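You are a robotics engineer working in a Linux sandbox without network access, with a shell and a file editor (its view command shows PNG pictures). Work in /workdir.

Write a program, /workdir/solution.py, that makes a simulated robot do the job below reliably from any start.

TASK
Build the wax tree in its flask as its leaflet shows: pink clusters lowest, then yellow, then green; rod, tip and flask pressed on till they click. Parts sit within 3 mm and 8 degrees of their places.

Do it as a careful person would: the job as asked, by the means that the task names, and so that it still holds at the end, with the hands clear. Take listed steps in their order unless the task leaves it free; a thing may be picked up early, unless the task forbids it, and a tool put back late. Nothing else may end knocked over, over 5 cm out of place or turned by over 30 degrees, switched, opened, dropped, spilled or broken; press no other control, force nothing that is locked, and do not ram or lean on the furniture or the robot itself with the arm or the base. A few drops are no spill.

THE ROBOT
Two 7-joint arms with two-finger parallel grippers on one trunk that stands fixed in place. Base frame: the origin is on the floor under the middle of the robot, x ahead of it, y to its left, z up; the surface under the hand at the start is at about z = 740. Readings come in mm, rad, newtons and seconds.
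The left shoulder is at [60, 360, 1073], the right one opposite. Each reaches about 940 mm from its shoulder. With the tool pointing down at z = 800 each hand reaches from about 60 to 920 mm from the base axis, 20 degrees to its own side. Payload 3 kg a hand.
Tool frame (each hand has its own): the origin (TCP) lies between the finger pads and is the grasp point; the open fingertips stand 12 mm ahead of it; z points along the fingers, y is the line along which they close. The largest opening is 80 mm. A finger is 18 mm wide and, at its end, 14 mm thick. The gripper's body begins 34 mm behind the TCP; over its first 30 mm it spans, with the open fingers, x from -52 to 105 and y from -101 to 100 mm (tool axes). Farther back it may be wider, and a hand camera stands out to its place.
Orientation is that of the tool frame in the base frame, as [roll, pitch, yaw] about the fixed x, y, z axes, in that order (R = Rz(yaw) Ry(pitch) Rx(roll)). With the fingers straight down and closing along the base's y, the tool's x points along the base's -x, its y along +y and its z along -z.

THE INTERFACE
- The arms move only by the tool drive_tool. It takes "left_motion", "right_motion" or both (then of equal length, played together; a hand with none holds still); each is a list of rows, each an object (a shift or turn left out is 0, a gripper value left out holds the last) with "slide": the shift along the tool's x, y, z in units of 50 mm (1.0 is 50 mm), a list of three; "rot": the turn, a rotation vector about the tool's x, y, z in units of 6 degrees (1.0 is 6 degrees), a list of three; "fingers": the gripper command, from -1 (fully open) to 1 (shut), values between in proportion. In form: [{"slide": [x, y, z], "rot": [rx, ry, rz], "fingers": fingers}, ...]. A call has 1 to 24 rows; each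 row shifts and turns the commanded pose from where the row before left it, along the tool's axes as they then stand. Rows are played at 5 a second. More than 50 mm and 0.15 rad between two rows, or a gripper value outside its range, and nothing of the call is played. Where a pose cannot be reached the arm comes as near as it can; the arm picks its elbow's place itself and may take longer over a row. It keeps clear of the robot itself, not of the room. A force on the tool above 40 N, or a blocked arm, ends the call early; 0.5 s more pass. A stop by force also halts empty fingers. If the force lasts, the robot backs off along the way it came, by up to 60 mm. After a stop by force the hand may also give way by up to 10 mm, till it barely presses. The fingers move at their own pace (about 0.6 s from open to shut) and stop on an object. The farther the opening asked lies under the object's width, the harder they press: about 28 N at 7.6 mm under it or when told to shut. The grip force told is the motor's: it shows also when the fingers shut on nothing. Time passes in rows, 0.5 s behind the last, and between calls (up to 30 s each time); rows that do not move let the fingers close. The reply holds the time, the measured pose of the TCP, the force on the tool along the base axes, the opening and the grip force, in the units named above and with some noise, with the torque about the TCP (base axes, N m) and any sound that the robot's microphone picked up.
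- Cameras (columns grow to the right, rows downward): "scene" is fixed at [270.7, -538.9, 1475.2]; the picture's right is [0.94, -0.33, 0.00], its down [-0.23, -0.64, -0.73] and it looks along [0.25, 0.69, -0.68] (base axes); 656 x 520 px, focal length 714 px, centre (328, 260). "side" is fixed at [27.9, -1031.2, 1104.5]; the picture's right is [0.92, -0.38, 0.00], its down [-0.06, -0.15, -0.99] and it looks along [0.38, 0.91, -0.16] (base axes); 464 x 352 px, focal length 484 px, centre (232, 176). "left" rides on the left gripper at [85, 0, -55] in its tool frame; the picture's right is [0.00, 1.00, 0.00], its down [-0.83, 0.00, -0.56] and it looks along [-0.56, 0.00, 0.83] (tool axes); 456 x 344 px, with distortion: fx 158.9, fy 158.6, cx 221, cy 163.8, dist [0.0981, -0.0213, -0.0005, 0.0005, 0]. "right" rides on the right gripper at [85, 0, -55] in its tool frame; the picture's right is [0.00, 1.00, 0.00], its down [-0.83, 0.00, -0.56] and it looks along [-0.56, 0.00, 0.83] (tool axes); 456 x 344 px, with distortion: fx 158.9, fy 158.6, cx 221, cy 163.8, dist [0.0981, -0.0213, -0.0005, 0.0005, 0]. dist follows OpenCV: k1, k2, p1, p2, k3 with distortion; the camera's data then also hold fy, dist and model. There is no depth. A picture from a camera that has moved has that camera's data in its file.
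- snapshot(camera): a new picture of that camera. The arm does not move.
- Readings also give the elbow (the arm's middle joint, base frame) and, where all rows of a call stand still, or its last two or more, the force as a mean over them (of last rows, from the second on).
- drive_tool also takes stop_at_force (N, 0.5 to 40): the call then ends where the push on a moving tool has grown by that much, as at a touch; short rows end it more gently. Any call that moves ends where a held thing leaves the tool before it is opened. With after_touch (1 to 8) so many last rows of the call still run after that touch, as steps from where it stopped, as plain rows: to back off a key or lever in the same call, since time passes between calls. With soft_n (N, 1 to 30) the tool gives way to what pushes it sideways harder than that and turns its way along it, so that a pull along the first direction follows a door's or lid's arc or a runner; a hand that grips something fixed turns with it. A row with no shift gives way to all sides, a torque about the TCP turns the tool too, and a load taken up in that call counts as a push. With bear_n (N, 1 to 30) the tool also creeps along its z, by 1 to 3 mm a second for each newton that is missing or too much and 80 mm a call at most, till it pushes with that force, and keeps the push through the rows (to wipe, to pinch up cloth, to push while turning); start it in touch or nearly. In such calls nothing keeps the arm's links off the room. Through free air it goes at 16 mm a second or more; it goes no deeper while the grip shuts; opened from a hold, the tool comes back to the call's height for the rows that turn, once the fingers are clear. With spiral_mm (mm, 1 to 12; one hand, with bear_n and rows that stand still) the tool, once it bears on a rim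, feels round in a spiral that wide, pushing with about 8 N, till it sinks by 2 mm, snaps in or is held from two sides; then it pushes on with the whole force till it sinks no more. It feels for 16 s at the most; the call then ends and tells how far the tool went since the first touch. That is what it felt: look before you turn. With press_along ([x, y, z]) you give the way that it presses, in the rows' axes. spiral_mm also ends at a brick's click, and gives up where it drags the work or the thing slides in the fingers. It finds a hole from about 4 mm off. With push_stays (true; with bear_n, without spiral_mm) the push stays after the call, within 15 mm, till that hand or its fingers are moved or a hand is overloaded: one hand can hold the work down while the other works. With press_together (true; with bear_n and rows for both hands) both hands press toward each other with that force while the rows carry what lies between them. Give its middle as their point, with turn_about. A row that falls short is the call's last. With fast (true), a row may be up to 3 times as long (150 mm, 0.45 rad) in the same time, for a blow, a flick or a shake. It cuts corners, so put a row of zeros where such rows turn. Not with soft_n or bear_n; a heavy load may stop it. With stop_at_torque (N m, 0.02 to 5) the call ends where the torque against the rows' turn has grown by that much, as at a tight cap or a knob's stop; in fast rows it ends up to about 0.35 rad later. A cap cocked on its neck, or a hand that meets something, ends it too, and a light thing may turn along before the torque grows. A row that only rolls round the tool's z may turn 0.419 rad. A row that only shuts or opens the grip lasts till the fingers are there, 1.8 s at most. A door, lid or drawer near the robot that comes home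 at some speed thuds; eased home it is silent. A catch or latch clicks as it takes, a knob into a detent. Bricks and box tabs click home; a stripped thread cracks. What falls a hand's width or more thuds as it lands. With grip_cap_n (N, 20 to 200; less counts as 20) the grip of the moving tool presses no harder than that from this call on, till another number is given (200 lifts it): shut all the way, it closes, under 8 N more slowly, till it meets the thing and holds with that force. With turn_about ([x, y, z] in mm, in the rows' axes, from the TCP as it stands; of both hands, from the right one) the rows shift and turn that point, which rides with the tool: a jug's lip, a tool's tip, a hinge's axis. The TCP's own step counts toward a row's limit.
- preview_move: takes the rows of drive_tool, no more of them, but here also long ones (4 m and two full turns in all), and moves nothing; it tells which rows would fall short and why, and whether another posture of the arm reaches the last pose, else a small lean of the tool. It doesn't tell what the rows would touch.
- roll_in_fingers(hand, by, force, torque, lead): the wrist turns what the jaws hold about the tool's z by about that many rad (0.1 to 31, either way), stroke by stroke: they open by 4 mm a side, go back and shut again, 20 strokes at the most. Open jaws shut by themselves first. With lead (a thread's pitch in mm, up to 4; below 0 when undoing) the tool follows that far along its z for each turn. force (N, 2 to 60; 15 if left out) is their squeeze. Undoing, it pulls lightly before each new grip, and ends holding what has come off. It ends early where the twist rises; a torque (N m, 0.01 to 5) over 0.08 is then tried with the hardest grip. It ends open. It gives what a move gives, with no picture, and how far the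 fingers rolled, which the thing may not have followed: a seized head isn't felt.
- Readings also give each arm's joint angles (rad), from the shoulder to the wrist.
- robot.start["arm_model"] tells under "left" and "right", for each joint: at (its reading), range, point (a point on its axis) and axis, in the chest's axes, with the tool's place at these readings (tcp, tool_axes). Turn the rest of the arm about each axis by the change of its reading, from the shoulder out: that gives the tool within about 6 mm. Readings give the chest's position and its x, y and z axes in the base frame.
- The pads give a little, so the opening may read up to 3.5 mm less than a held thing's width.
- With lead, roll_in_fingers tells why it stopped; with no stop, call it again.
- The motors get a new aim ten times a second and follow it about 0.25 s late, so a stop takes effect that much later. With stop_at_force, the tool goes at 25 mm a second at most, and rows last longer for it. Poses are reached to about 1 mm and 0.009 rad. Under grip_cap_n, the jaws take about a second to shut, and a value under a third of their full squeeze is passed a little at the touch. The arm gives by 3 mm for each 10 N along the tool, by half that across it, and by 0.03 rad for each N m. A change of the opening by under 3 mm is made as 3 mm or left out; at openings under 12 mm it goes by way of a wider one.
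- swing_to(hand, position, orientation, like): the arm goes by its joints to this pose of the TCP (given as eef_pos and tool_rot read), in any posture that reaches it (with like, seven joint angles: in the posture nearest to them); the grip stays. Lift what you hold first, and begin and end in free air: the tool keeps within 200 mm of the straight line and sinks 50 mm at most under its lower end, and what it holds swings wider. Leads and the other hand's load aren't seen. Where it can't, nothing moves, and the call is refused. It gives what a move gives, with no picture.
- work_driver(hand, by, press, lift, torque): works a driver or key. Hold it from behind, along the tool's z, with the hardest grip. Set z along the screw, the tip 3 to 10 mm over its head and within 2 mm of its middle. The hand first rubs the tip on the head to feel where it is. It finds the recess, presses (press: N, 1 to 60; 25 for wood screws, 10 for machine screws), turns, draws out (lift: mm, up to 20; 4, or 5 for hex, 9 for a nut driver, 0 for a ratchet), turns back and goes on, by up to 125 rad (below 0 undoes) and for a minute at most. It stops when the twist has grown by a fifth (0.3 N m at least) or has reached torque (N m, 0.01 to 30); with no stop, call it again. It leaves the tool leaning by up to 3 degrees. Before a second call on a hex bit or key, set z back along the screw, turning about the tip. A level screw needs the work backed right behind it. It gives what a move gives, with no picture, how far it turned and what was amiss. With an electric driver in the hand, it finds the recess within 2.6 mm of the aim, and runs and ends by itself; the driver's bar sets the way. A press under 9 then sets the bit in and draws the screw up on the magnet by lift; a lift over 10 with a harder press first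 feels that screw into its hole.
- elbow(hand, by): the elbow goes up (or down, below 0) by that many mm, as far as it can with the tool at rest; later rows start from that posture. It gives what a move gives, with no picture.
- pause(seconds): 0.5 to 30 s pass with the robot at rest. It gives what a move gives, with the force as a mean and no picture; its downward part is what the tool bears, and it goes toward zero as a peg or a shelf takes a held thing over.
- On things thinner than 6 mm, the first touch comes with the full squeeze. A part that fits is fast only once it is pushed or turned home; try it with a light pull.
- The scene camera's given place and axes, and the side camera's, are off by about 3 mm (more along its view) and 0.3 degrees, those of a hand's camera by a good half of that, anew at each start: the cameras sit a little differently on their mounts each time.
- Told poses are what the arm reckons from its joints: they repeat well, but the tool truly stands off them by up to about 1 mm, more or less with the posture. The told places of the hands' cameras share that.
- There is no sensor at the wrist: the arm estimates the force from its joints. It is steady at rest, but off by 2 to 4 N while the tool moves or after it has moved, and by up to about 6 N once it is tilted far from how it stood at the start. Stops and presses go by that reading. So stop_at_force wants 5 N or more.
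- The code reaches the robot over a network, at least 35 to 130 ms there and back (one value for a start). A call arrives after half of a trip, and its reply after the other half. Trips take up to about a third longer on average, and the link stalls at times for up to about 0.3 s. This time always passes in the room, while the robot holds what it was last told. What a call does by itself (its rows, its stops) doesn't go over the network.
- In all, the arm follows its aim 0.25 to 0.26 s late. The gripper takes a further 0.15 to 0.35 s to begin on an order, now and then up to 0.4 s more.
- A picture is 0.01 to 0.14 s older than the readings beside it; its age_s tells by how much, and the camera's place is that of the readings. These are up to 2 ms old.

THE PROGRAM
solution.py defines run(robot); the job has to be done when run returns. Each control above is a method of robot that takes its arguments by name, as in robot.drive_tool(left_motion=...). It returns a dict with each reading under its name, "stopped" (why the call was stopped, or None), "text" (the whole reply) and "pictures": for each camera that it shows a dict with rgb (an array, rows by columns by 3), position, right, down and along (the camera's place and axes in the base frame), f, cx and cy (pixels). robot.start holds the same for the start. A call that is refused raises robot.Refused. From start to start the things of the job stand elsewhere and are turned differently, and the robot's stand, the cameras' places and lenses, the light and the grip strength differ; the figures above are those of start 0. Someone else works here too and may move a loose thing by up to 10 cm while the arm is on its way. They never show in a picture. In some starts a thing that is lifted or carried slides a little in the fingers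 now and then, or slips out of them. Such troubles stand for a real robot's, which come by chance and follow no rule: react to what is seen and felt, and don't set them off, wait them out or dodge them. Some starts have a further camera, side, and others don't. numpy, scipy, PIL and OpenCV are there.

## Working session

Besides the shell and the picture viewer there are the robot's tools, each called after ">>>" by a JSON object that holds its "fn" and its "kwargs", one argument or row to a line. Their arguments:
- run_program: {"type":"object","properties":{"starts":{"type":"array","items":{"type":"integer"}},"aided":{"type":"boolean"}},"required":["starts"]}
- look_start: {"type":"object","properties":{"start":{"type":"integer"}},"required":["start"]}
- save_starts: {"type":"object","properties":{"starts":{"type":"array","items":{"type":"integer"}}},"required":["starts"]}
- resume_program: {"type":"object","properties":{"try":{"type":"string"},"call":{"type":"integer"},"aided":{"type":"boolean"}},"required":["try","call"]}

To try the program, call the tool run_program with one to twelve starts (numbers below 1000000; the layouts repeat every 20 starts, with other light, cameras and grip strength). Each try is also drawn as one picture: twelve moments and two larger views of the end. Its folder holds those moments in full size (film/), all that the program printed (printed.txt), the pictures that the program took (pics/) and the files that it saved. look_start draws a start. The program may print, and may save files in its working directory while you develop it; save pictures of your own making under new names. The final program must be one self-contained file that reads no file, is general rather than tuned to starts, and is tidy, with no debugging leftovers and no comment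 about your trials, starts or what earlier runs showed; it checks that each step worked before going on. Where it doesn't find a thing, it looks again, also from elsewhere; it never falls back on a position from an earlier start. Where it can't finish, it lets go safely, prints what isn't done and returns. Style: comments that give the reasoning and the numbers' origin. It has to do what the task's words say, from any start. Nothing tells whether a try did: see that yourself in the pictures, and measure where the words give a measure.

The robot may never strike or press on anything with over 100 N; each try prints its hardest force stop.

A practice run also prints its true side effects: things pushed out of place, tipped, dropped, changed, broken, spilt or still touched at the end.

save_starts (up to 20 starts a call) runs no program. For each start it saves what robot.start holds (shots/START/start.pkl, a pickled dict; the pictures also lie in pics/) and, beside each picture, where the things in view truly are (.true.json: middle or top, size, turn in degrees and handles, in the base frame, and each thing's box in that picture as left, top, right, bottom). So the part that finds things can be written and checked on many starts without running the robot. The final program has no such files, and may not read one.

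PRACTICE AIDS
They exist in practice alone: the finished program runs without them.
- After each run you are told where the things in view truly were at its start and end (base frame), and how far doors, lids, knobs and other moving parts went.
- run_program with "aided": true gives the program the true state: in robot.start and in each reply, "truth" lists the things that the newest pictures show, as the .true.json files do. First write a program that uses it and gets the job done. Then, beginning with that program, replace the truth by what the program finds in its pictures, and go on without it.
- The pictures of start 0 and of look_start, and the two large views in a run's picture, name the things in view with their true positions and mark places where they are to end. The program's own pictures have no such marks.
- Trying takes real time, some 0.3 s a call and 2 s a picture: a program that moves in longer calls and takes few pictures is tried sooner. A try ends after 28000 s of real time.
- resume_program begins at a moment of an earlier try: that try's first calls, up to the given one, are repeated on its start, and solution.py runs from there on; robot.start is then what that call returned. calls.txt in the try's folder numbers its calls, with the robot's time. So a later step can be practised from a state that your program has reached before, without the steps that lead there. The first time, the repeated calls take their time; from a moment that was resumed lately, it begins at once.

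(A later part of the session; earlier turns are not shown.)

View /workdir/v/scenes0.png

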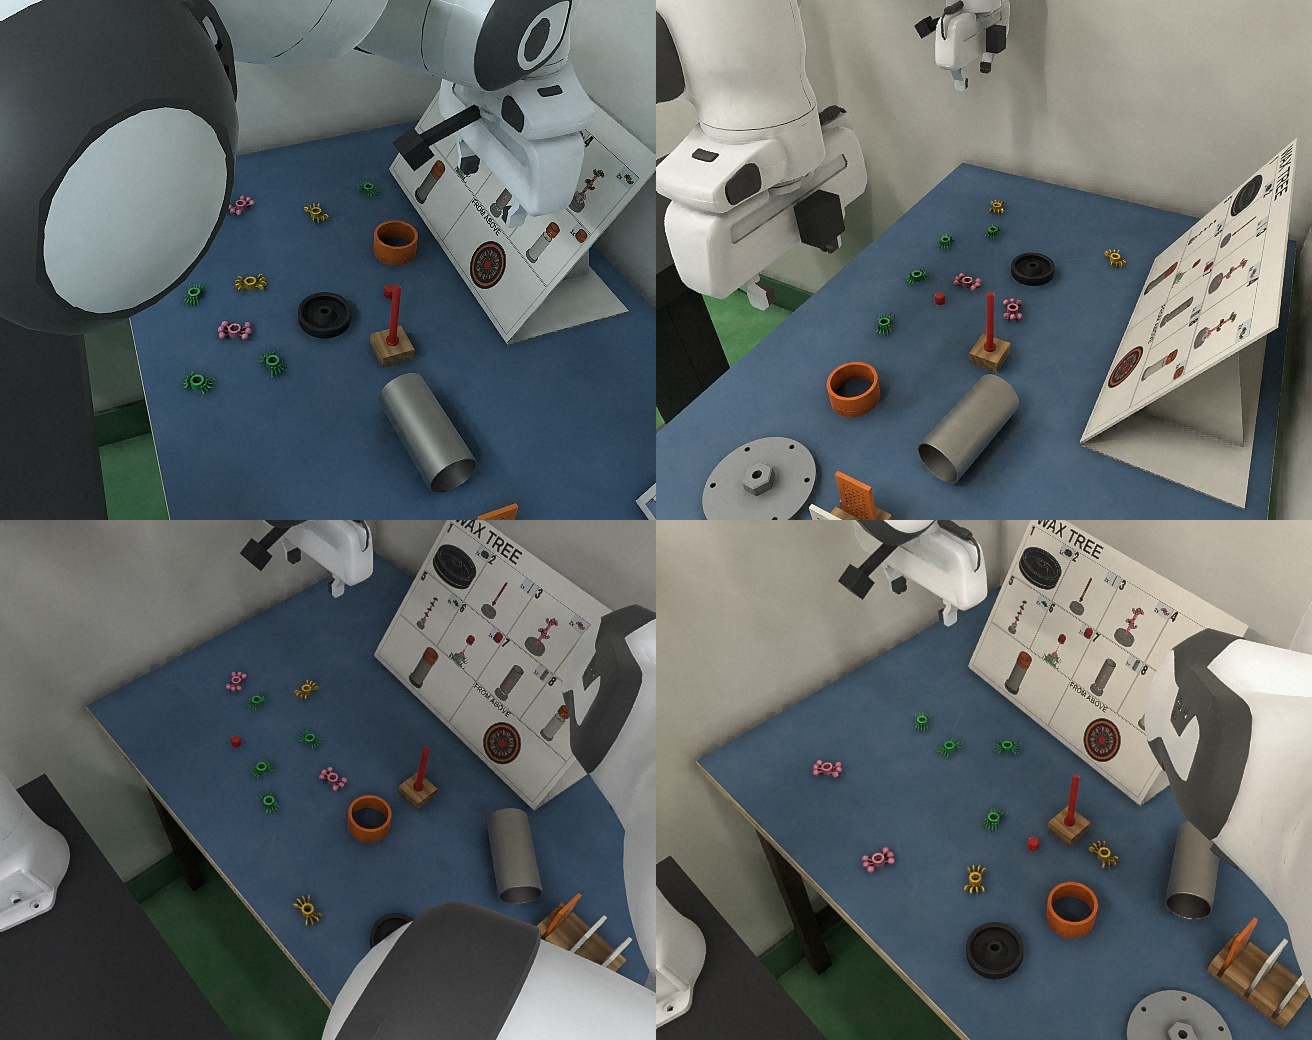

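View /workdir/v/scenes1.png

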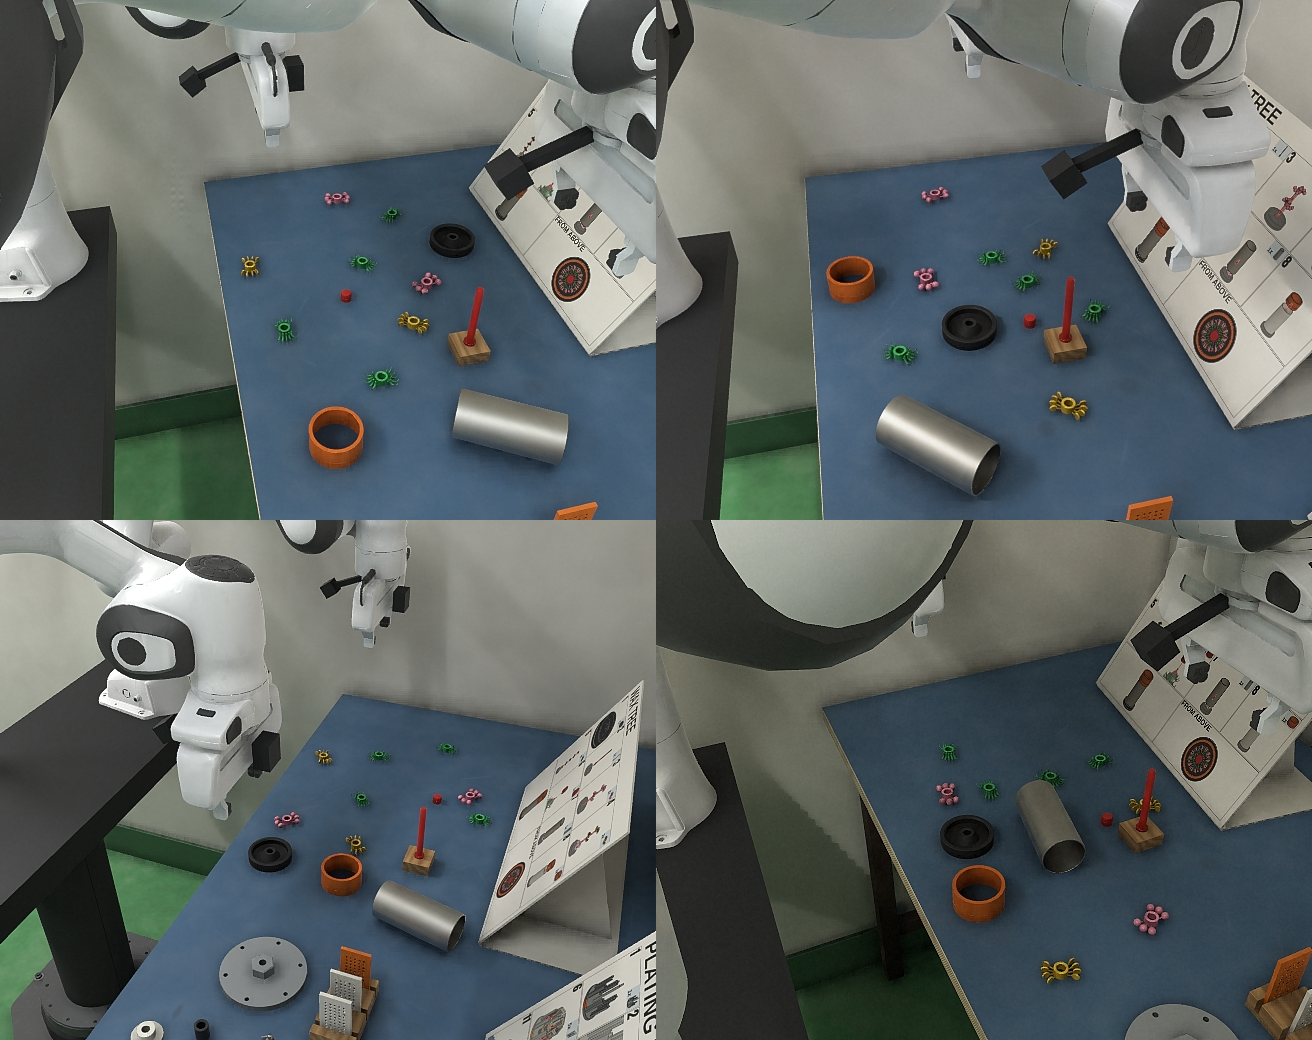

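View /workdir/v/scenes2.png

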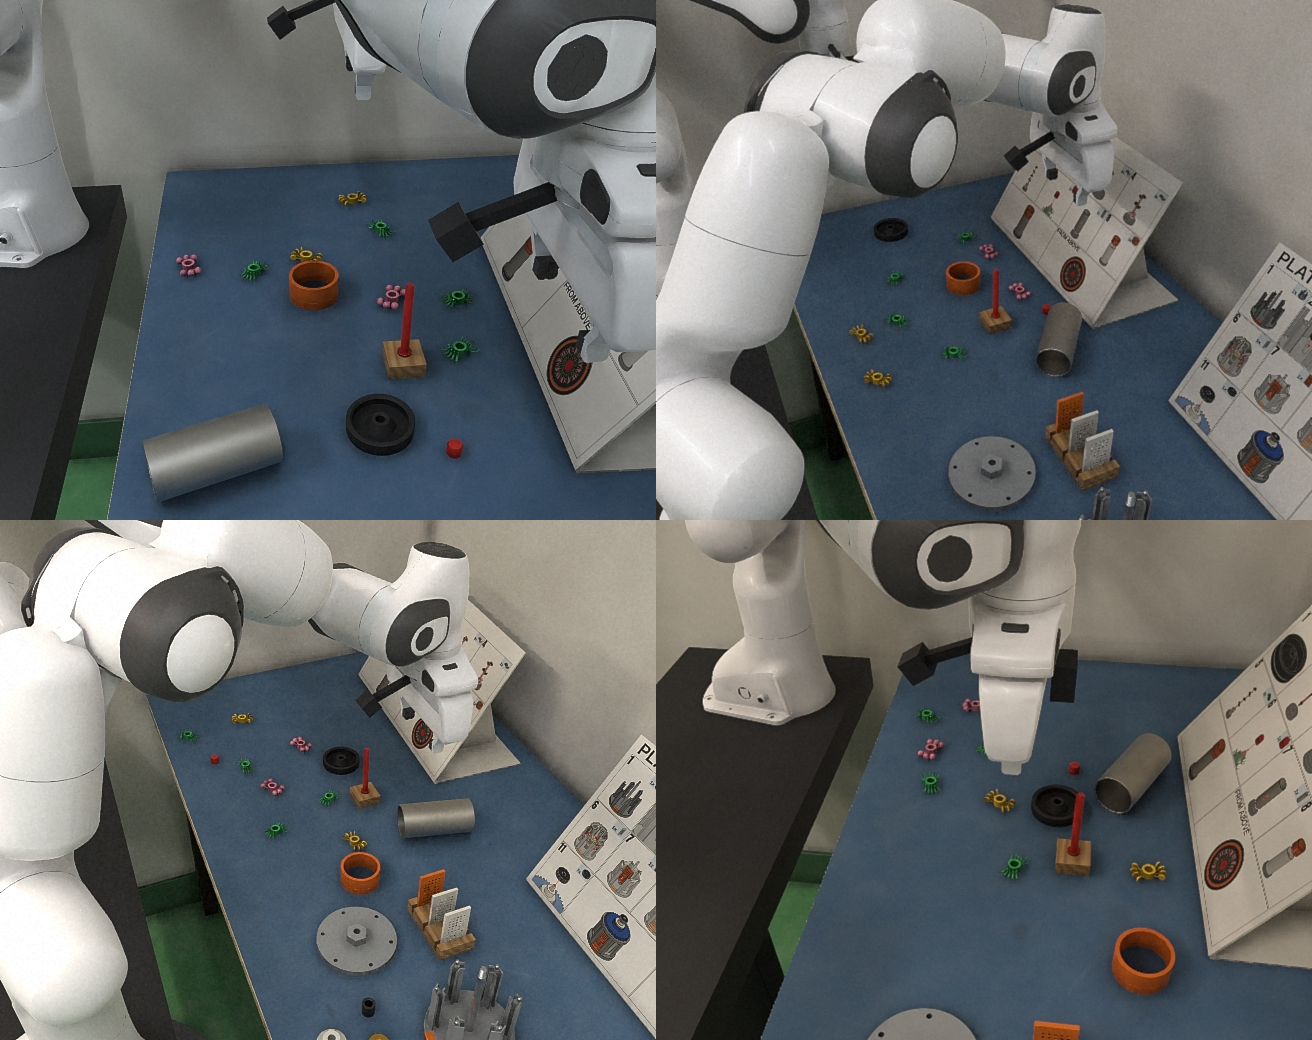

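```bash
cd /workdir; grep -E "==|sprue|flask|leaflet|tip" truth_all.txt | awk '/==/{print substr($0,1,150);next}{print}' | sed -e 's/\.0//g' | sed -n '60,200p' | cut -c1-110; awk '{print $1,$2}' truth_all.txt | grep -v == | sort | uniq -c
```

```text
    sprue rod [555, 20, 805] [17, 17, 111] -90 0 [750, 861] 
    wax tip [656, 13, 747] [17, 17, 15] -133 0 [740, 755] 
    wax tree leaflet [800, 147, 873] [420, 193, 265] -89 0 [740, 1005] 
== 10 ['scene', 'right', 'left', 'side'] [418.4, 313.2, 996.8] [629.8, -120.9, 997.5] [0.1, -0, 1073] [ 162.9 
    casting flask [688, -104, 770] [60, 60, 126] 171 90 [740, 800] 
    flask sleeve [514, -165, 757] [65, 65, 34] 177 0 [740, 774] 
    sprue base [605, 138, 748] [73, 73, 16] 5 0 [740, 756] 
    sprue rod [605, 20, 805] [17, 17, 111] -90 0 [750, 861] 
    wax tip [369, 237, 747] [17, 17, 15] -1 0 [740, 755] 
== 11 ['scene', 'right', 'left', 'side'] [462.9, 346, 1051.6] [480.4, -70.8, 1020.2] [-0, 0, 1072.9] [ 514.3 -
    casting flask [638, 179, 770] [60, 60, 126] 65 90 [740, 800] 
    flask sleeve [636, -136, 757] [65, 65, 34] -105 0 [740, 774] 
    sprue base [531, 119, 748] [73, 73, 16] -96 0 [740, 756] 
    sprue rod [555, 20, 805] [17, 17, 111] -90 0 [750, 861] 
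    wax tip [554, 205, 747] [17, 17, 15] -162 0 [740, 755] 
== 12 ['scene', 'right', 'left', 'side'] [482.1, 276.2, 1015.3] [538.1, -148.6, 1035.9] [-0, 0, 1073] [ 922.4 
    casting flask [722, -69, 770] [60, 60, 126] -126 90 [740, 800] 
    flask sleeve [441, -78, 757] [65, 65, 34] -95 0 [740, 774] 
    sprue base [624, 96, 748] [73, 73, 16] -173 0 [740, 756] 
    sprue rod [655, 20, 805] [17, 17, 111] -90 0 [750, 861] 
    wax tip [552, -72, 747] [17, 17, 15] 170 0 [740, 755] 
== 13 ['scene', 'right', 'left', 'side'] [463.8, 253.9, 1006.7] [665, -124, 1058.7] [-0, -0.2, 1072.9] [1005.5
    casting flask [591, -81, 770] [60, 60, 126] -51 90 [740, 800] 
    flask sleeve [637, 44, 757] [65, 65, 34] 88 0 [740, 774] 
    sprue base [742, 117, 748] [73, 73, 16] 166 0 [740, 756] 
    sprue rod [755, 20, 805] [17, 17, 111] -90 0 [750, 861] 
    wax tip [617, 119, 747] [17, 17, 15] -172 0 [740, 755] 
== 14 ['scene', 'right', 'left', 'side'] [436.6, 321.5, 1009.4] [483.6, -38.4, 978.9] [0.1, 0.1, 1072.9] [ 892
    casting flask [739, 110, 770] [60, 60, 126] -99 90 [740, 800] 
    flask sleeve [427, 54, 757] [65, 65, 34] 33 0 [740, 774] 
    sprue base [538, 123, 748] [73, 73, 16] -154 0 [740, 756] 
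    sprue rod [655, 20, 805] [17, 17, 111] -90 0 [750, 861] 
    wax tip [536, 255, 747] [17, 17, 15] 150 0 [740, 755] 
== 15 ['scene', 'right', 'left', 'side'] [551, 378.8, 1053.7] [644.3, -215.5, 990.1] [0.1, 0, 1073.1] [ 330.  
    casting flask [719, 249, 770] [60, 60, 126] 143 90 [740, 800] 
    flask sleeve [621, -110, 757] [65, 65, 34] 90 0 [740, 774] 
    sprue base [403, 74, 748] [73, 73, 16] -92 0 [740, 756] 
    sprue rod [655, 20, 805] [17, 17, 111] -90 0 [750, 861] 
    wax tip [473, 389, 747] [17, 17, 15] 179 0 [740, 755] 
== 16 ['scene', 'right', 'left', 'side'] [467.4, 333.7, 1068.6] [482, -50.8, 1039.3] [0, -0.1, 1073.2] [ 213.1
    casting flask [740, -134, 770] [60, 60, 126] 65 90 [740, 800] 
    flask sleeve [590, -47, 757] [65, 65, 34] 167 0 [740, 774] 
    sprue base [390, 143, 748] [73, 73, 16] -13 0 [740, 756] 
    sprue rod [655, 20, 805] [17, 17, 111] -90 0 [750, 861] 
    wax tip [655, -68, 747] [17, 17, 15] 95 0 [740, 755] 
== 17 ['scene', 'right', 'left', 'side'] [508.8, 247.4, 978] [494.9, -205.6, 1021.8] [0, -0.1, 1073.1] [ 823.9
    casting flask [601, -122, 770] [60, 60, 126] 168 90 [740, 800] 
    flask sleeve [454, -142, 757] [65, 65, 34] 9 0 [740, 774] 
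    sprue base [347, 125, 748] [73, 73, 16] 34 0 [740, 756] 
    sprue rod [555, 20, 805] [17, 17, 111] -90 0 [750, 861] 
    wax tip [308, 241, 747] [17, 17, 15] 17 0 [740, 755] 
== 18 ['scene', 'right', 'left', 'side'] [500.6, 392.7, 1030.1] [623.7, -148.8, 1039.7] [0, -0.1, 1073] [ -13.
    casting flask [640, 18, 770] [60, 60, 126] -54 90 [740, 800] 
    flask sleeve [432, -13, 757] [65, 65, 34] 136 0 [740, 774] 
    sprue base [312, -61, 748] [73, 73, 16] -13 0 [740, 756] 
    sprue rod [555, 70, 805] [17, 17, 111] -90 0 [750, 861] 
    wax tip [344, 118, 747] [17, 17, 15] 105 0 [740, 755] 
== 19 ['scene', 'right', 'left', 'side'] [551.1, 365.8, 1079.5] [548.8, -31.4, 1019.6] [0.2, 0.1, 1072.9] [ 26
    casting flask [782, -113, 770] [60, 60, 126] -19 90 [740, 800] 
    flask sleeve [616, -112, 757] [65, 65, 34] 78 0 [740, 774] 
    sprue base [643, 397, 748] [73, 73, 16] 40 0 [740, 756] 
    sprue rod [755, 20, 805] [17, 17, 111] -90 0 [750, 861] 
    wax tip [640, 95, 747] [17, 17, 15] 78 0 [740, 755] 
     31 barrel panel
     40 bead cluster
     20 casting flask
     40 disc cluster
     80 earring cluster
      7 end plate
     20 flask sleeve
     20 hatch panel
     20 sprue base
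     20 sprue rod
     20 wax tip
      2 wax tree
```

>>> {"fn": "look_start", "kwargs": {
  "start": 3
}}

```text
time: 0.0
left_eef_pos: [545.7, 347.0, 1064.0]
left_tool_rot: [3.141, 0.0, 3.141]
left_ft_force: [0.0, 0.0, 0.0]
left_torque: [0.0, 0.0, 0.0]
left_gripper_width: 80.1
left_grip_force: 0.0
left_joint angles: [0.009, -0.175, 0.016, 2.288, 0.003, 1.028, 0.024]
left_elbow: [85.8, 358.3, 1399.1]
right_eef_pos: [541.5, -148.6, 1047.2]
right_tool_rot: [-3.14, 0.002, -3.141]
right_ft_force: [0.0, 0.0, 0.0]
right_torque: [0.0, 0.0, 0.0]
right_gripper_width: 80.1
right_grip_force: 0.1
right_joint angles: [0.3, -0.04, 0.113, 2.18, 0.003, 1.0, 0.412]
right_elbow: [122.9, -330.8, 1391.9]
chest position: [0.1, -0.1, 1073.1]
chest axes: [[1.0, -0.0002, 0.0], [0.0002, 1.0, 0.0], [0.0, 0.0, 1.0]]
pictures: runs/002_start3/pics/000_scene.png, runs/002_start3/pics/000_right.png, runs/002_start3/pics/000_left.png, runs/002_start3/pics/000_side.png
```

View /workdir/runs/002_start3/pics/000_scene.png

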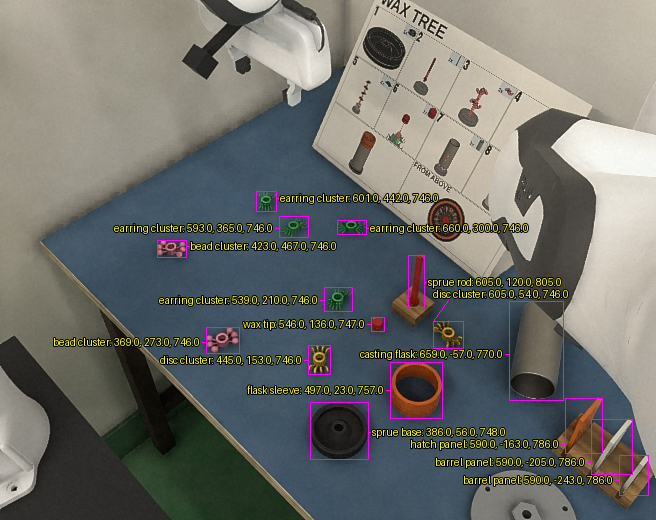

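```bash
cd /workdir; ls -R runs | head -30; python3 -c "
import pickle
for s in range(20):
    d=pickle.load(open(f'shots/{s}/start.pkl','rb'))
    p=d['pictures']
    print(s,list(p),p['scene']['position'],p['scene']['along'],p['scene']['f'],p['scene']['rgb'].shape,p['left']['f'],p['left']['cx'],p['left']['dist'],p['right']['f'],p['right']['rgb'].shape,p.get('side',{}).get('position'))
"
```

```text
runs:
002_start3

runs/002_start3:
pics

runs/002_start3/pics:
000_left.json
000_left.png
000_right.json
000_right.png
000_scene.json
000_scene.png
000_side.json
000_side.png
0 ['scene', 'right', 'left', 'side'] [ 270.7 -538.9 1475.2] [ 0.246   0.6925 -0.6782] 714.3 (520, 656, 3) 158.9 221.0 [ 0.0981 -0.0213 -0.0005  0.0005  0.    ] 158.9 (344, 456, 3) [   27.9 -1031.2  1104.5]
1 ['scene', 'right', 'left', 'side'] [1001.8 -499.5 1350.3] [-0.3529  0.7146 -0.604 ] 574.2 (520, 656, 3) 158.9 221.0 [ 0.0981 -0.0213 -0.0005  0.0005  0.    ] 158.9 (344, 456, 3) [ 199.2 -612.3 1050.7]
2 ['scene', 'right', 'left', 'side'] [ 126.8 -270.7 1599.5] [ 0.3672  0.4376 -0.8207] 632.0 (520, 656, 3) 158.9 221.0 [ 0.0981 -0.0213 -0.0005  0.0005  0.    ] 158.9 (344, 456, 3) [ 296.4 -679.5 1126.7]
3 ['scene', 'right', 'left', 'side'] [  66.2 -247.2 1588.8] [ 0.4645  0.4683 -0.7516] 714.3 (520, 656, 3) 158.9 221.0 [ 0.0981 -0.0213 -0.0005  0.0005  0.    ] 158.9 (344, 456, 3) [ 788.1 -568.8 1225.1]
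4 ['scene', 'right', 'left', 'side'] [ 324.  -527.1 1431.6] [ 0.1811  0.7378 -0.6502] 653.8 (520, 656, 3) 158.9 221.0 [ 0.0981 -0.0213 -0.0005  0.0005  0.    ] 158.9 (344, 456, 3) [ -267.4 -1691.4  1633.5]
5 ['scene', 'right', 'left', 'side'] [ 361.8 -489.4 1401.6] [ 0.1739  0.7656 -0.6193] 701.7 (520, 656, 3) 158.9 221.0 [ 0.0981 -0.0213 -0.0005  0.0005  0.    ] 158.9 (344, 456, 3) [ -148.8 -1774.3  1292.7]
6 ['scene', 'right', 'left', 'side'] [ 932.4 -866.6 1559.9] [-0.2888  0.7611 -0.5808] 714.3 (520, 656, 3) 158.9 221.0 [ 0.0981 -0.0213 -0.0005  0.0005  0.    ] 158.9 (344, 456, 3) [ 253.7 -700.3 1043.8]
7 ['scene', 'right', 'left', 'side'] [ 155.2 -557.5 1418.1] [ 0.3204  0.7188 -0.6169] 714.3 (520, 656, 3) 158.9 221.0 [ 0.0981 -0.0213 -0.0005  0.0005  0.    ] 158.9 (344, 456, 3) [ 782.9 -705.2 1135. ]
8 ['scene', 'right', 'left', 'side'] [ 401.5 -577.1 1330.8] [ 0.087   0.8105 -0.5793] 706.2 (520, 656, 3) 158.9 221.0 [ 0.0981 -0.0213 -0.0005  0.0005  0.    ] 158.9 (344, 456, 3) [ -216.4 -1261.6  1186.6]
9 ['scene', 'right', 'left', 'side'] [ 122.6 -878.8 1574.5] [ 0.3354  0.7492 -0.5711] 714.3 (520, 656, 3) 158.9 221.0 [ 0.0981 -0.0213 -0.0005  0.0005  0.    ] 158.9 (344, 456, 3) [ 595.1 -678.6 1197.7]
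10 ['scene', 'right', 'left', 'side'] [ 162.9 -907.2 1647.7] [ 0.2829  0.7147 -0.6396] 714.3 (520, 656, 3) 158.9 221.0 [ 0.0981 -0.0213 -0.0005  0.0005  0.    ] 158.9 (344, 456, 3) [ 232.8  -50.  1799.8]
11 ['scene', 'right', 'left', 'side'] [ 514.3 -599.7 1418. ] [-0.0887  0.7471 -0.6588] 682.9 (520, 656, 3) 158.9 221.0 [ 0.0981 -0.0213 -0.0005  0.0005  0.    ] 158.9 (344, 456, 3) [  123.7 -1053.7  1185.1]
12 ['scene', 'right', 'left', 'side'] [ 922.4 -486.3 1351.8] [-0.4604  0.6299 -0.6255] 629.3 (520, 656, 3) 158.9 221.0 [ 0.0981 -0.0213 -0.0005  0.0005  0.    ] 158.9 (344, 456, 3) [  86.9 -595.2 1187.6]
13 ['scene', 'right', 'left', 'side'] [1005.5 -153.6 1566.1] [-0.3767  0.359  -0.854 ] 591.7 (520, 656, 3) 158.9 221.0 [ 0.0981 -0.0213 -0.0005  0.0005  0.    ] 158.9 (344, 456, 3) [ 378.3 -594.8 1083.7]
14 ['scene', 'right', 'left', 'side'] [ 892.8  421.9 1605. ] [-0.3547 -0.358  -0.8637] 543.8 (520, 656, 3) 158.9 221.0 [ 0.0981 -0.0213 -0.0005  0.0005  0.    ] 158.9 (344, 456, 3) [-100.2 -918.1 1144.6]
15 ['scene', 'right', 'left', 'side'] [ 330.  -634.5 1324.9] [ 0.1496  0.8517 -0.5023] 633.9 (520, 656, 3) 158.9 221.0 [ 0.0981 -0.0213 -0.0005  0.0005  0.    ] 158.9 (344, 456, 3) [ 361.5  -63.  1752.3]
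16 ['scene', 'right', 'left', 'side'] [ 213.1 -848.9 1702.8] [ 0.2988  0.7193 -0.6271] 714.3 (520, 656, 3) 158.9 221.0 [ 0.0981 -0.0213 -0.0005  0.0005  0.    ] 158.9 (344, 456, 3) [ -111.  -1377.5  1393.5]
17 ['scene', 'right', 'left', 'side'] [ 823.9 -230.6 1585.6] [-0.3653  0.4052 -0.8381] 511.9 (520, 656, 3) 158.9 221.0 [ 0.0981 -0.0213 -0.0005  0.0005  0.    ] 158.9 (344, 456, 3) [ 130.4 -708.5 1078.6]
18 ['scene', 'right', 'left', 'side'] [ -13.  -243.2 1575.3] [ 0.4196  0.4326 -0.798 ] 592.0 (520, 656, 3) 158.9 221.0 [ 0.0981 -0.0213 -0.0005  0.0005  0.    ] 158.9 (344, 456, 3) [ 273.5 -667.1 1086.7]
19 ['scene', 'right', 'left', 'side'] [ 264.9 -500.8 1400.7] [ 0.3634  0.7056 -0.6084] 584.9 (520, 656, 3) 158.9 221.0 [ 0.0981 -0.0213 -0.0005  0.0005  0.    ] 158.9 (344, 456, 3) [   35.4 -1335.1  1266.8]
```

```bash
cd /workdir; cat > lib0.py <<'EOF'
import numpy as np, cv2, time, pickle, json
from scipy.spatial.transform import Rotation as Rot
def rpy(a): return Rot.from_euler('xyz', a).as_matrix()
def rv(v): return Rot.from_rotvec(v).as_matrix()
def Rz(a): return rv([0,0,a])
DOWN = np.diag([-1.,1,-1])
class Bot:
    def __init__(s, robot):
        s.r = robot; s.last = robot.start; s.st = dict(robot.start)
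    def upd(s, rep):
        s.last = rep
        s.st.update({k:v for k,v in rep.items()})
        return rep
    def pose(s, h):
        return np.array(s.st[h+'_eef_pos'],float), rpy(s.st[h+'_tool_rot'])
    def rows(s, p0,R0,p1,R1,step=45,ang=0.14,n=None):
        w = Rot.from_matrix(R0.T@R1).as_rotvec()
        n = n or max(1,int(np.ceil(max(np.linalg.norm(p1-p0)/step, np.linalg.norm(w)/ang))))
        out=[];R=R0
        for i in range(n):
            out.append({'slide':list(map(float,R.T@(p1-p0)/n/50)),'rot':list(map(float,w/n/np.radians(6)))})
            R=R@rv(w/n)
        return out
    def go(s,h,p,R=None,fingers=None,step=45,ang=0.14,**kw):
        p0,R0=s.pose(h); R = R0 if R is None else R
        rows=s.rows(p0,R0,np.array(p,float),R,step,ang)
        if fingers is not None: rows[0]['fingers']=fingers
        for i in range(0,len(rows),24):
            rep=s.upd(s.r.drive_tool(**{h+'_motion':rows[i:i+24]},**kw))
            if rep['stopped']: print('STOP',rep['stopped']); break
        q,Q=s.pose(h)
        print(h,'go',np.round(p,1),'err',np.round(q-p,1),np.round(np.degrees(Rot.from_matrix(Q@R.T).as_rotvec()),2),'F',rep[h+'_ft_force'],'w',rep[h+'_gripper_width'],'t',rep['time'],list(rep.get('pictures',{})))
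        return rep
    def snap(s,c):
        rep=s.upd(s.r.snapshot(camera=c)); return rep['pictures'][c]
EOF
cat lib0.py > solution.py; cat >> solution.py <<'EOF'
def run(robot):
    b=Bot(robot)
    print([m for m in dir(robot) if not m.startswith('_')])
    c=np.array([804,186,873.]); yaw=np.radians(-1)
    a=np.arctan2(265,193)
    up=Rz(yaw)@np.array([np.cos(a),0,np.sin(a)]); side=Rz(yaw)@np.array([0,1,0.]); n=Rz(yaw)@np.array([-np.sin(a),0,np.cos(a)])
    rep=b.go('right',[450,-350,1050],DOWN)
    print(rep['text'])
    # camera square on
    R=Rz(yaw)@rv([0,-np.radians(20),0])@DOWN
    out=[]
    for u,v,d in [(0,0,260),(100,90,150),(-100,90,150),(-100,-20,150),(100,-20,150)]:
        cam=c+side*u+up*v+n*d
        b.go('left',cam-R@np.array([85,0,-55.]),R)
        out.append(b.snap('left'))
    print(b.last['text'])
    pickle.dump(out,open('leaf.pkl','wb'))
EOF
```

```text
(no output)
```

>>> {"fn": "run_program", "kwargs": {
  "starts": [0],
  "aided": true
}}

```text
start 0: the program ran to its end; ended at 13 s after 11 calls; force stops 0; side effects: none; picture: runs/003_start0/film.png
truly, at the start (base frame, mm): sprue base middle [491.0, 105.0, 748.0], turned 65.0 degrees; bead cluster middle [367.0, 120.0, 746.0], turned 156.0 degrees; bead cluster middle [442.0, 384.0, 746.0], turned 33.0 degrees; disc cluster middle [552.0, 324.0, 746.0], turned -86.0 degrees; disc cluster middle [410.0, 202.0, 746.0], turned -12.0 degrees; earring cluster middle [400.0, 50.0, 746.0], turned 108.0 degrees; earring cluster middle [329.0, 208.0, 746.0], turned -122.0 degrees; earring cluster middle [656.0, 357.0, 746.0], turned 104.0 degrees; earring cluster middle [301.0, 51.0, 746.0], turned 142.0 degrees; flask sleeve middle [638.0, 203.0, 757.0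], turned -121.0 degrees; sprue rod middle [555.0, 20.0, 805.0], turned -90.0 degrees; wax tip middle [594.0, 118.0, 747.0], turned -49.0 degrees; casting flask middle [534.0, -126.0, 770.0], turned 91.0 degrees; hatch panel middle [540.0, -263.0, 786.0], turned 180.0 degrees; wax tree leaflet middle [804.0, 186.0, 873.0], turned -91.0 degrees; barrel panel middle [540.0, -305.0, 786.0], turned 0.0 degrees
truly, at the end (base frame, mm): sprue base middle [491.0, 105.0, 748.0], turned 65.0 degrees; bead cluster middle [367.0, 120.0, 746.0], turned 156.0 degrees; bead cluster middle [442.0, 384.0, 746.0], turned 33.0 degrees; disc cluster middle [552.0, 324.0, 746.0], turned -86.0 degrees; disc cluster middle [410.0, 202.0, 746.0], turned -12.0 degrees; earring cluster middle [400.0, 50.0, 746.0], turned 108.0 degrees; earring cluster middle [329.0, 208.0, 746.0], turned -122.0 degrees; earring cluster middle [656.0, 357.0, 746.0], turned 104.0 degrees; earring cluster middle [301.0, 51.0, 746.0], turned 142.0 degrees; flask sleeve middle [638.0, 203.0, 757.0], turned -121.0 degrees; sprue rod middle [555.0, 20.0, 805.0], turned -90.0 degrees; wax tip middle [594.0, 118.0, 747.0], turned -49.0 degrees; casting flask middle [534.0, -126.0, 770.0], turned 91.0 degrees; wax tree leaflet middle [804.0, 186.0, 873.0], turned -91.0 degrees; barrel panel middle [540.0, -343.0, 786.0], turned 0.0 degrees; barrel panel middle [540.0, -305.0, 786.0], turned 0.0 degrees
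['Refused', 'start']
right go [ 450 -350 1050] err [-1.   0.2 -0.7] [0.09 0.11 0.09] F [-0.2, 0.9, 0.2] w 80.0 t 2.4 []
time: 2.4
left_eef_pos: [407.2, 384.4, 1054.1]
left_tool_rot: [3.142, 0.0, -3.14]
left_ft_force: [0.1, 0.3, 1.7]
left_torque: [-0.03, 0.0, 0.02]
left_gripper_width: 80.0
left_grip_force: 0.0
left_joint angles: [-0.077, -0.616, 0.007, 2.702, 0.005, 1.056, -0.073]
left_elbow: [-55.0, 350.0, 1379.1]
right_eef_pos: [449.0, -349.8, 1049.3]
right_tool_rot: [3.14, -0.002, -3.14]
right_ft_force: [-0.2, 0.9, 0.2]
right_torque: [-0.11, 0.1, 0.07]
right_gripper_width: 80.0
right_grip_force: 0.1
right_joint angles: [0.171, -0.466, -0.14, 2.599, -0.072, 1.007, 0.082]
right_elbow: [-6.0, -383.0, 1391.9]
right joints allow a turn about the tool's z of: [2.967, -4.538]
chest position: [0.3, 0.1, 1073.0]
chest axes: [[1.0, -0.0001, -0.0002], [0.0001, 1.0, -0.0001], [0.0002, 0.0001, 1.0]]
left go [ 692.5  187.9 1003.5] err [-0.3  0.6  0.1] [ 0.02 -0.23 -0.17] F [-1.5, -1.9, -1.4] w 80.0 t 5.3 []
left go [ 836.2  285.5 1011.4] err [-0.6  0.9 -0.1] [0.09 0.17 0.31] F [-0.9, -0.8, -0.3] w 80.0 t 7.0 []
left go [ 832.7   85.5 1011.4] err [-1.1 -1.1  0.2] [-0.09 -0.11 -0.33] F [0.5, -0.4, 0.6] w 80.0 t 8.9 []
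left go [767.9  86.6 922.5] err [ 1.  -0.8 -0.4] [0.03 0.29 0.29] F [-0.5, 0.1, -0.2] w 80.0 t 10.9 []
left go [771.4 286.6 922.5] err [ 0.1 -0.4  0.9] [-0.03  0.06 -0.19] F [0.0, -1.1, 0.4] w 80.0 t 12.6 []
taken
```

```bash
cd /workdir; ls -R runs/003_start0; cat runs/003_start0/calls.txt; ls
```

```text
runs/003_start0:
calls.txt
film
film.png
leaf.pkl
pics
printed.txt
solution.py

runs/003_start0/film:
00_0s.png
01_0s.png
02_5s.png
03_5s.png
04_5s.png
05_5s.png
06_11s.png
07_11s.png
08_11s.png
09_11s.png
10_13s.png
11_13s.png

runs/003_start0/pics:
000_left.json
000_left.png
000_right.json
000_right.png
000_scene.json
000_scene.png
000_side.json
000_side.png
004_left.json
004_left.png
006_left.json
006_left.png
008_left.json
008_left.png
011_left.json
011_left.png
013_left.json
013_left.png
1 2.4 s drive_tool
2 5.3 s drive_tool
3 5.4 s snapshot
4 7.0 s drive_tool
5 7.1 s snapshot
6 8.9 s drive_tool
7 9.0 s snapshot
8 10.9 s drive_tool
9 11.0 s snapshot
10 12.6 s drive_tool
11 12.7 s snapshot
lib0.py
pics
runs
shots
solution.py
start0
truth_all.txt
v
```

```bash
cd /workdir; cat > tools.py <<'EOF'
import numpy as np, cv2, pickle, json
def project(cam,P):
    P=np.asarray(P,float); d=P-np.asarray(cam['position'])
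    z=d@np.asarray(cam['along']); x=d@np.asarray(cam['right'])/z; y=d@np.asarray(cam['down'])/z
    if 'dist' in cam:
        k1,k2,p1,p2,k3=cam['dist']; r=x*x+y*y; g=1+k1*r+k2*r*r+k3*r**3
        x,y=x*g+2*p1*x*y+p2*(r+2*x*x), y*g+p1*(r+2*y*y)+2*p2*x*y
        bad=(r>3.2)|(z<=0); x=np.where(bad,1e3,x)
    return np.stack([cam['f']*x+cam['cx'],cam.get('fy',cam['f'])*y+cam['cy']],-1)
def rect(cam,c,ex,ey,w,h,s):
    u,v=np.meshgrid((np.arange(int(w*s))+.5)/s-w/2,(np.arange(int(h*s))+.5)/s-h/2)
    P=np.asarray(c)+u[...,None]*np.asarray(ex)+v[...,None]*np.asarray(ey)
    q=project(cam,P).astype(np.float32)
    return cv2.remap(np.ascontiguousarray(cam['rgb'][...,::-1]),q[...,0],q[...,1],cv2.INTER_CUBIC)
def load(png):
    c=json.load(open(png[:-4]+'.json')); c['rgb']=cv2.imread(png)[...,::-1].copy()
    for k in ('position','right','down','along'): c[k]=np.array(c[k])
    return c
EOF
python3 -c "
from tools import *
from lib0 import *
o=pickle.load(open('runs/003_start0/leaf.pkl','rb'))
c=np.array([804,186,873.]); yaw=np.radians(-1)
a=np.arctan2(265,193)
up=Rz(yaw)@np.array([np.cos(a),0,np.sin(a)]); side=Rz(yaw)@np.array([0,1,0.])
cv2.imwrite('v/leaf0.png',rect(o[0],c,-side,-up,440,350,2.5))
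cv2.imwrite('v/leaf1.png',np.hstack([rect(o[1],c+side*105+up*50,-side,-up,230,260,3),rect(o[2],c-side*105+up*50,-side,-up,230,260,3)]))
cv2.imwrite('v/leaf2.png',np.hstack([rect(o[4],c+side*105-up*60,-side,-up,230,220,3),rect(o[3],c-side*105-up*60,-side,-up,230,220,3)]))
"
```

```text
(no output)
```

View /workdir/v/leaf1.png

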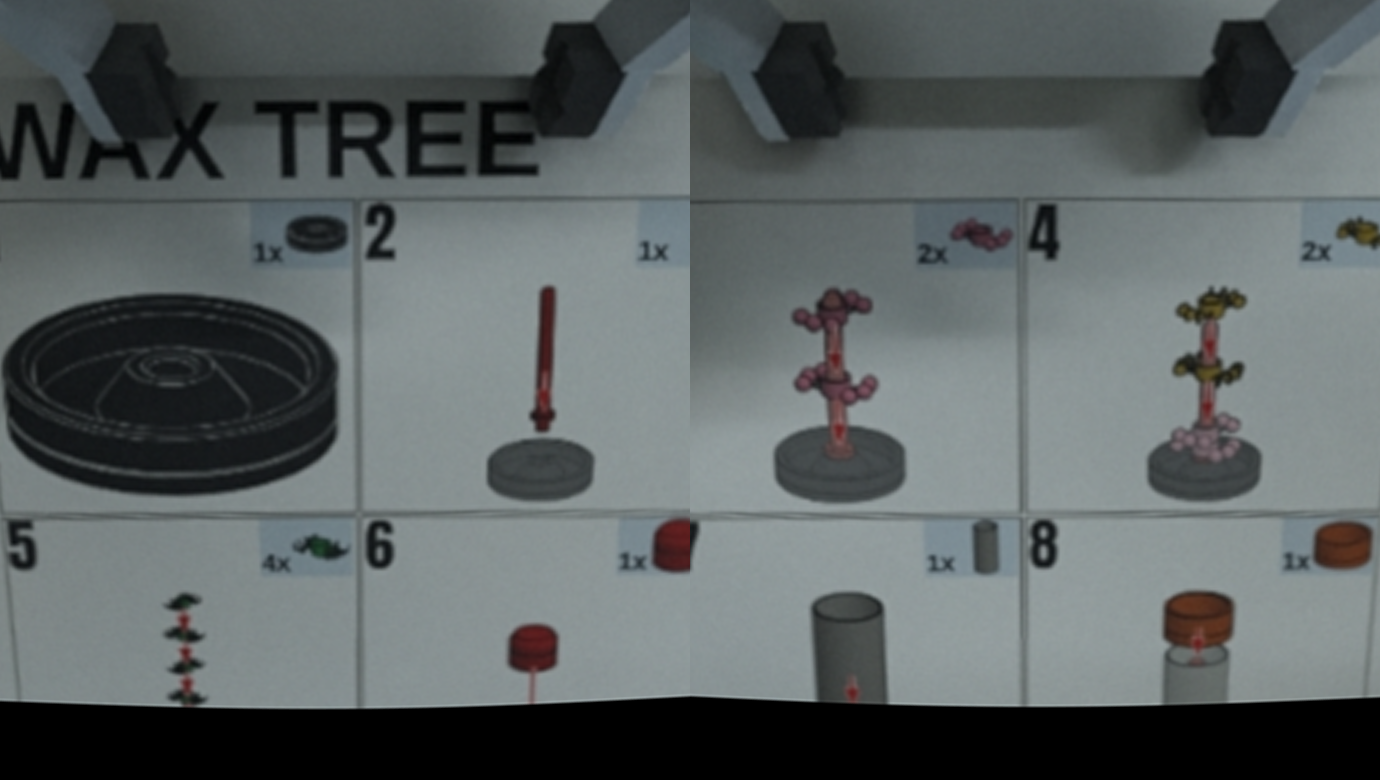

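View /workdir/v/leaf2.png

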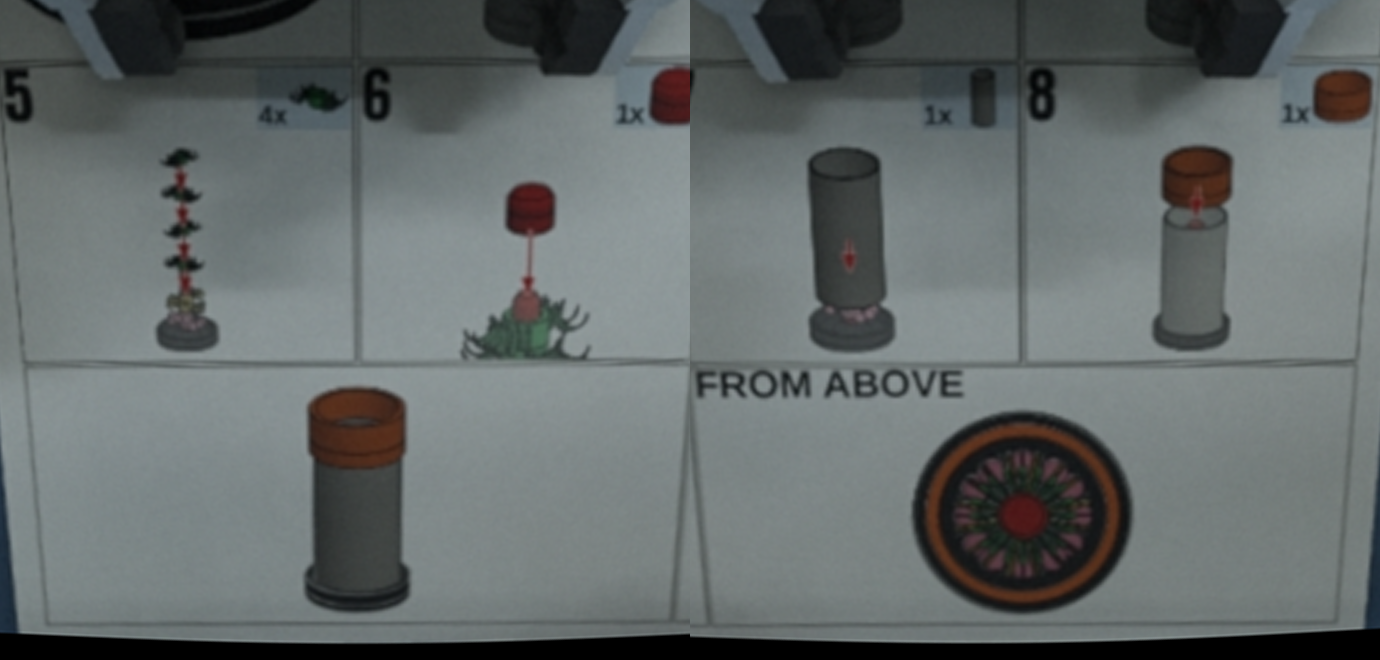

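```bash
cd /workdir; cat > fitleaf.py <<'EOF'
from tools import *
from lib0 import *
from scipy.optimize import minimize
o=pickle.load(open('runs/003_start0/leaf.pkl','rb'))
def frame(x):
    a,yaw,d=x; 
    up=Rz(yaw)@np.array([np.cos(a),0,np.sin(a)]); side=Rz(yaw)@np.array([0,1,0.]); n=Rz(yaw)@np.array([-np.sin(a),0,np.cos(a)])
    return np.array([804,186,873.])+n*d*100,side,up,n
def cost(x):
    c,side,up,n=frame(x); t=0
    for i,u in ((3,-100),(4,100)):
        A=rect(o[0],c+side*u-up*70,-side,-up,180,130,1).mean(2); B=rect(o[i],c+side*u-up*70,-side,-up,180,130,1).mean(2)
        A=cv2.GaussianBlur(A,(0,0),1.5);B=cv2.GaussianBlur(B,(0,0),1.5)
        t+=1-np.corrcoef(A.ravel(),B.ravel())[0,1]
    return t
r=minimize(cost,[np.radians(60),np.radians(-1),0.1],method='Nelder-Mead',options=dict(initial_simplex=np.array([1.05,-.017,.1])+np.vstack([np.zeros(3),np.eye(3)*.05])))
print(np.degrees(r.x[:2]),r.x[2]*100,r.fun); c,side,up,n=frame(r.x); print(c)
cv2.imwrite('v/leaf0.png',rect(o[0],c,-side,-up,440,350,2.5))
for s in range(20):
    out=[]
    for h in ('left','right'):
        g=cv2.imread(f'shots/{s}/pics/000_{h}.png',0).astype(float)
        a=cv2.GaussianBlur(g,(0,0),.7)-cv2.GaussianBlur(g,(0,0),1.2); b=cv2.GaussianBlur(g,(0,0),2)-cv2.GaussianBlur(g,(0,0),3.5)
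        out+= [round(g.mean()),round(np.percentile(abs(a),99)/np.percentile(abs(b),99),2),round(np.median(abs(g-cv2.GaussianBlur(g,(0,0),1))),2)]
    print(s,out)
EOF
python3 fitleaf.py
```

```text
[60.82972522 -1.27546161] 22.820438138605205 0.07965263980941217
[784.07869954 186.44354143 884.12283488]
0 [91, np.float64(0.58), np.float64(0.57), 84, np.float64(0.49), np.float64(0.63)]
1 [128, np.float64(0.59), np.float64(0.47), 116, np.float64(0.44), np.float64(0.73)]
2 [95, np.float64(0.72), np.float64(0.68), 101, np.float64(0.75), np.float64(1.67)]
3 [118, np.float64(0.52), np.float64(1.16), 113, np.float64(0.58), np.float64(0.88)]
4 [103, np.float64(0.61), np.float64(0.45), 94, np.float64(0.66), np.float64(1.11)]
5 [135, np.float64(0.73), np.float64(0.5), 107, np.float64(0.71), np.float64(0.91)]
6 [114, np.float64(0.63), np.float64(0.44), 87, np.float64(0.54), np.float64(0.9)]
7 [103, np.float64(0.63), np.float64(0.81), 88, np.float64(0.69), np.float64(0.68)]
8 [104, np.float64(0.64), np.float64(0.84), 90, np.float64(0.72), np.float64(0.71)]
9 [122, np.float64(0.47), np.float64(0.78), 72, np.float64(0.67), np.float64(1.44)]
10 [84, np.float64(0.76), np.float64(0.84), 95, np.float64(0.55), np.float64(0.61)]
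11 [98, np.float64(0.78), np.float64(0.8), 107, np.float64(0.57), np.float64(0.8)]
12 [126, np.float64(0.71), np.float64(0.54), 127, np.float64(0.68), np.float64(0.78)]
13 [111, np.float64(0.7), np.float64(0.49), 119, np.float64(0.61), np.float64(1.0)]
14 [115, np.float64(0.75), np.float64(0.5), 108, np.float64(0.65), np.float64(0.59)]
15 [117, np.float64(0.61), np.float64(0.52), 86, np.float64(0.71), np.float64(1.15)]
16 [110, np.float64(0.8), np.float64(0.74), 102, np.float64(0.77), np.float64(1.45)]
17 [118, np.float64(0.55), np.float64(0.83), 127, np.float64(0.68), np.float64(1.05)]
18 [110, np.float64(0.8), np.float64(1.19), 91, np.float64(0.64), np.float64(1.11)]
19 [99, np.float64(0.82), np.float64(0.94), 94, np.float64(0.62), np.float64(0.62)]
```

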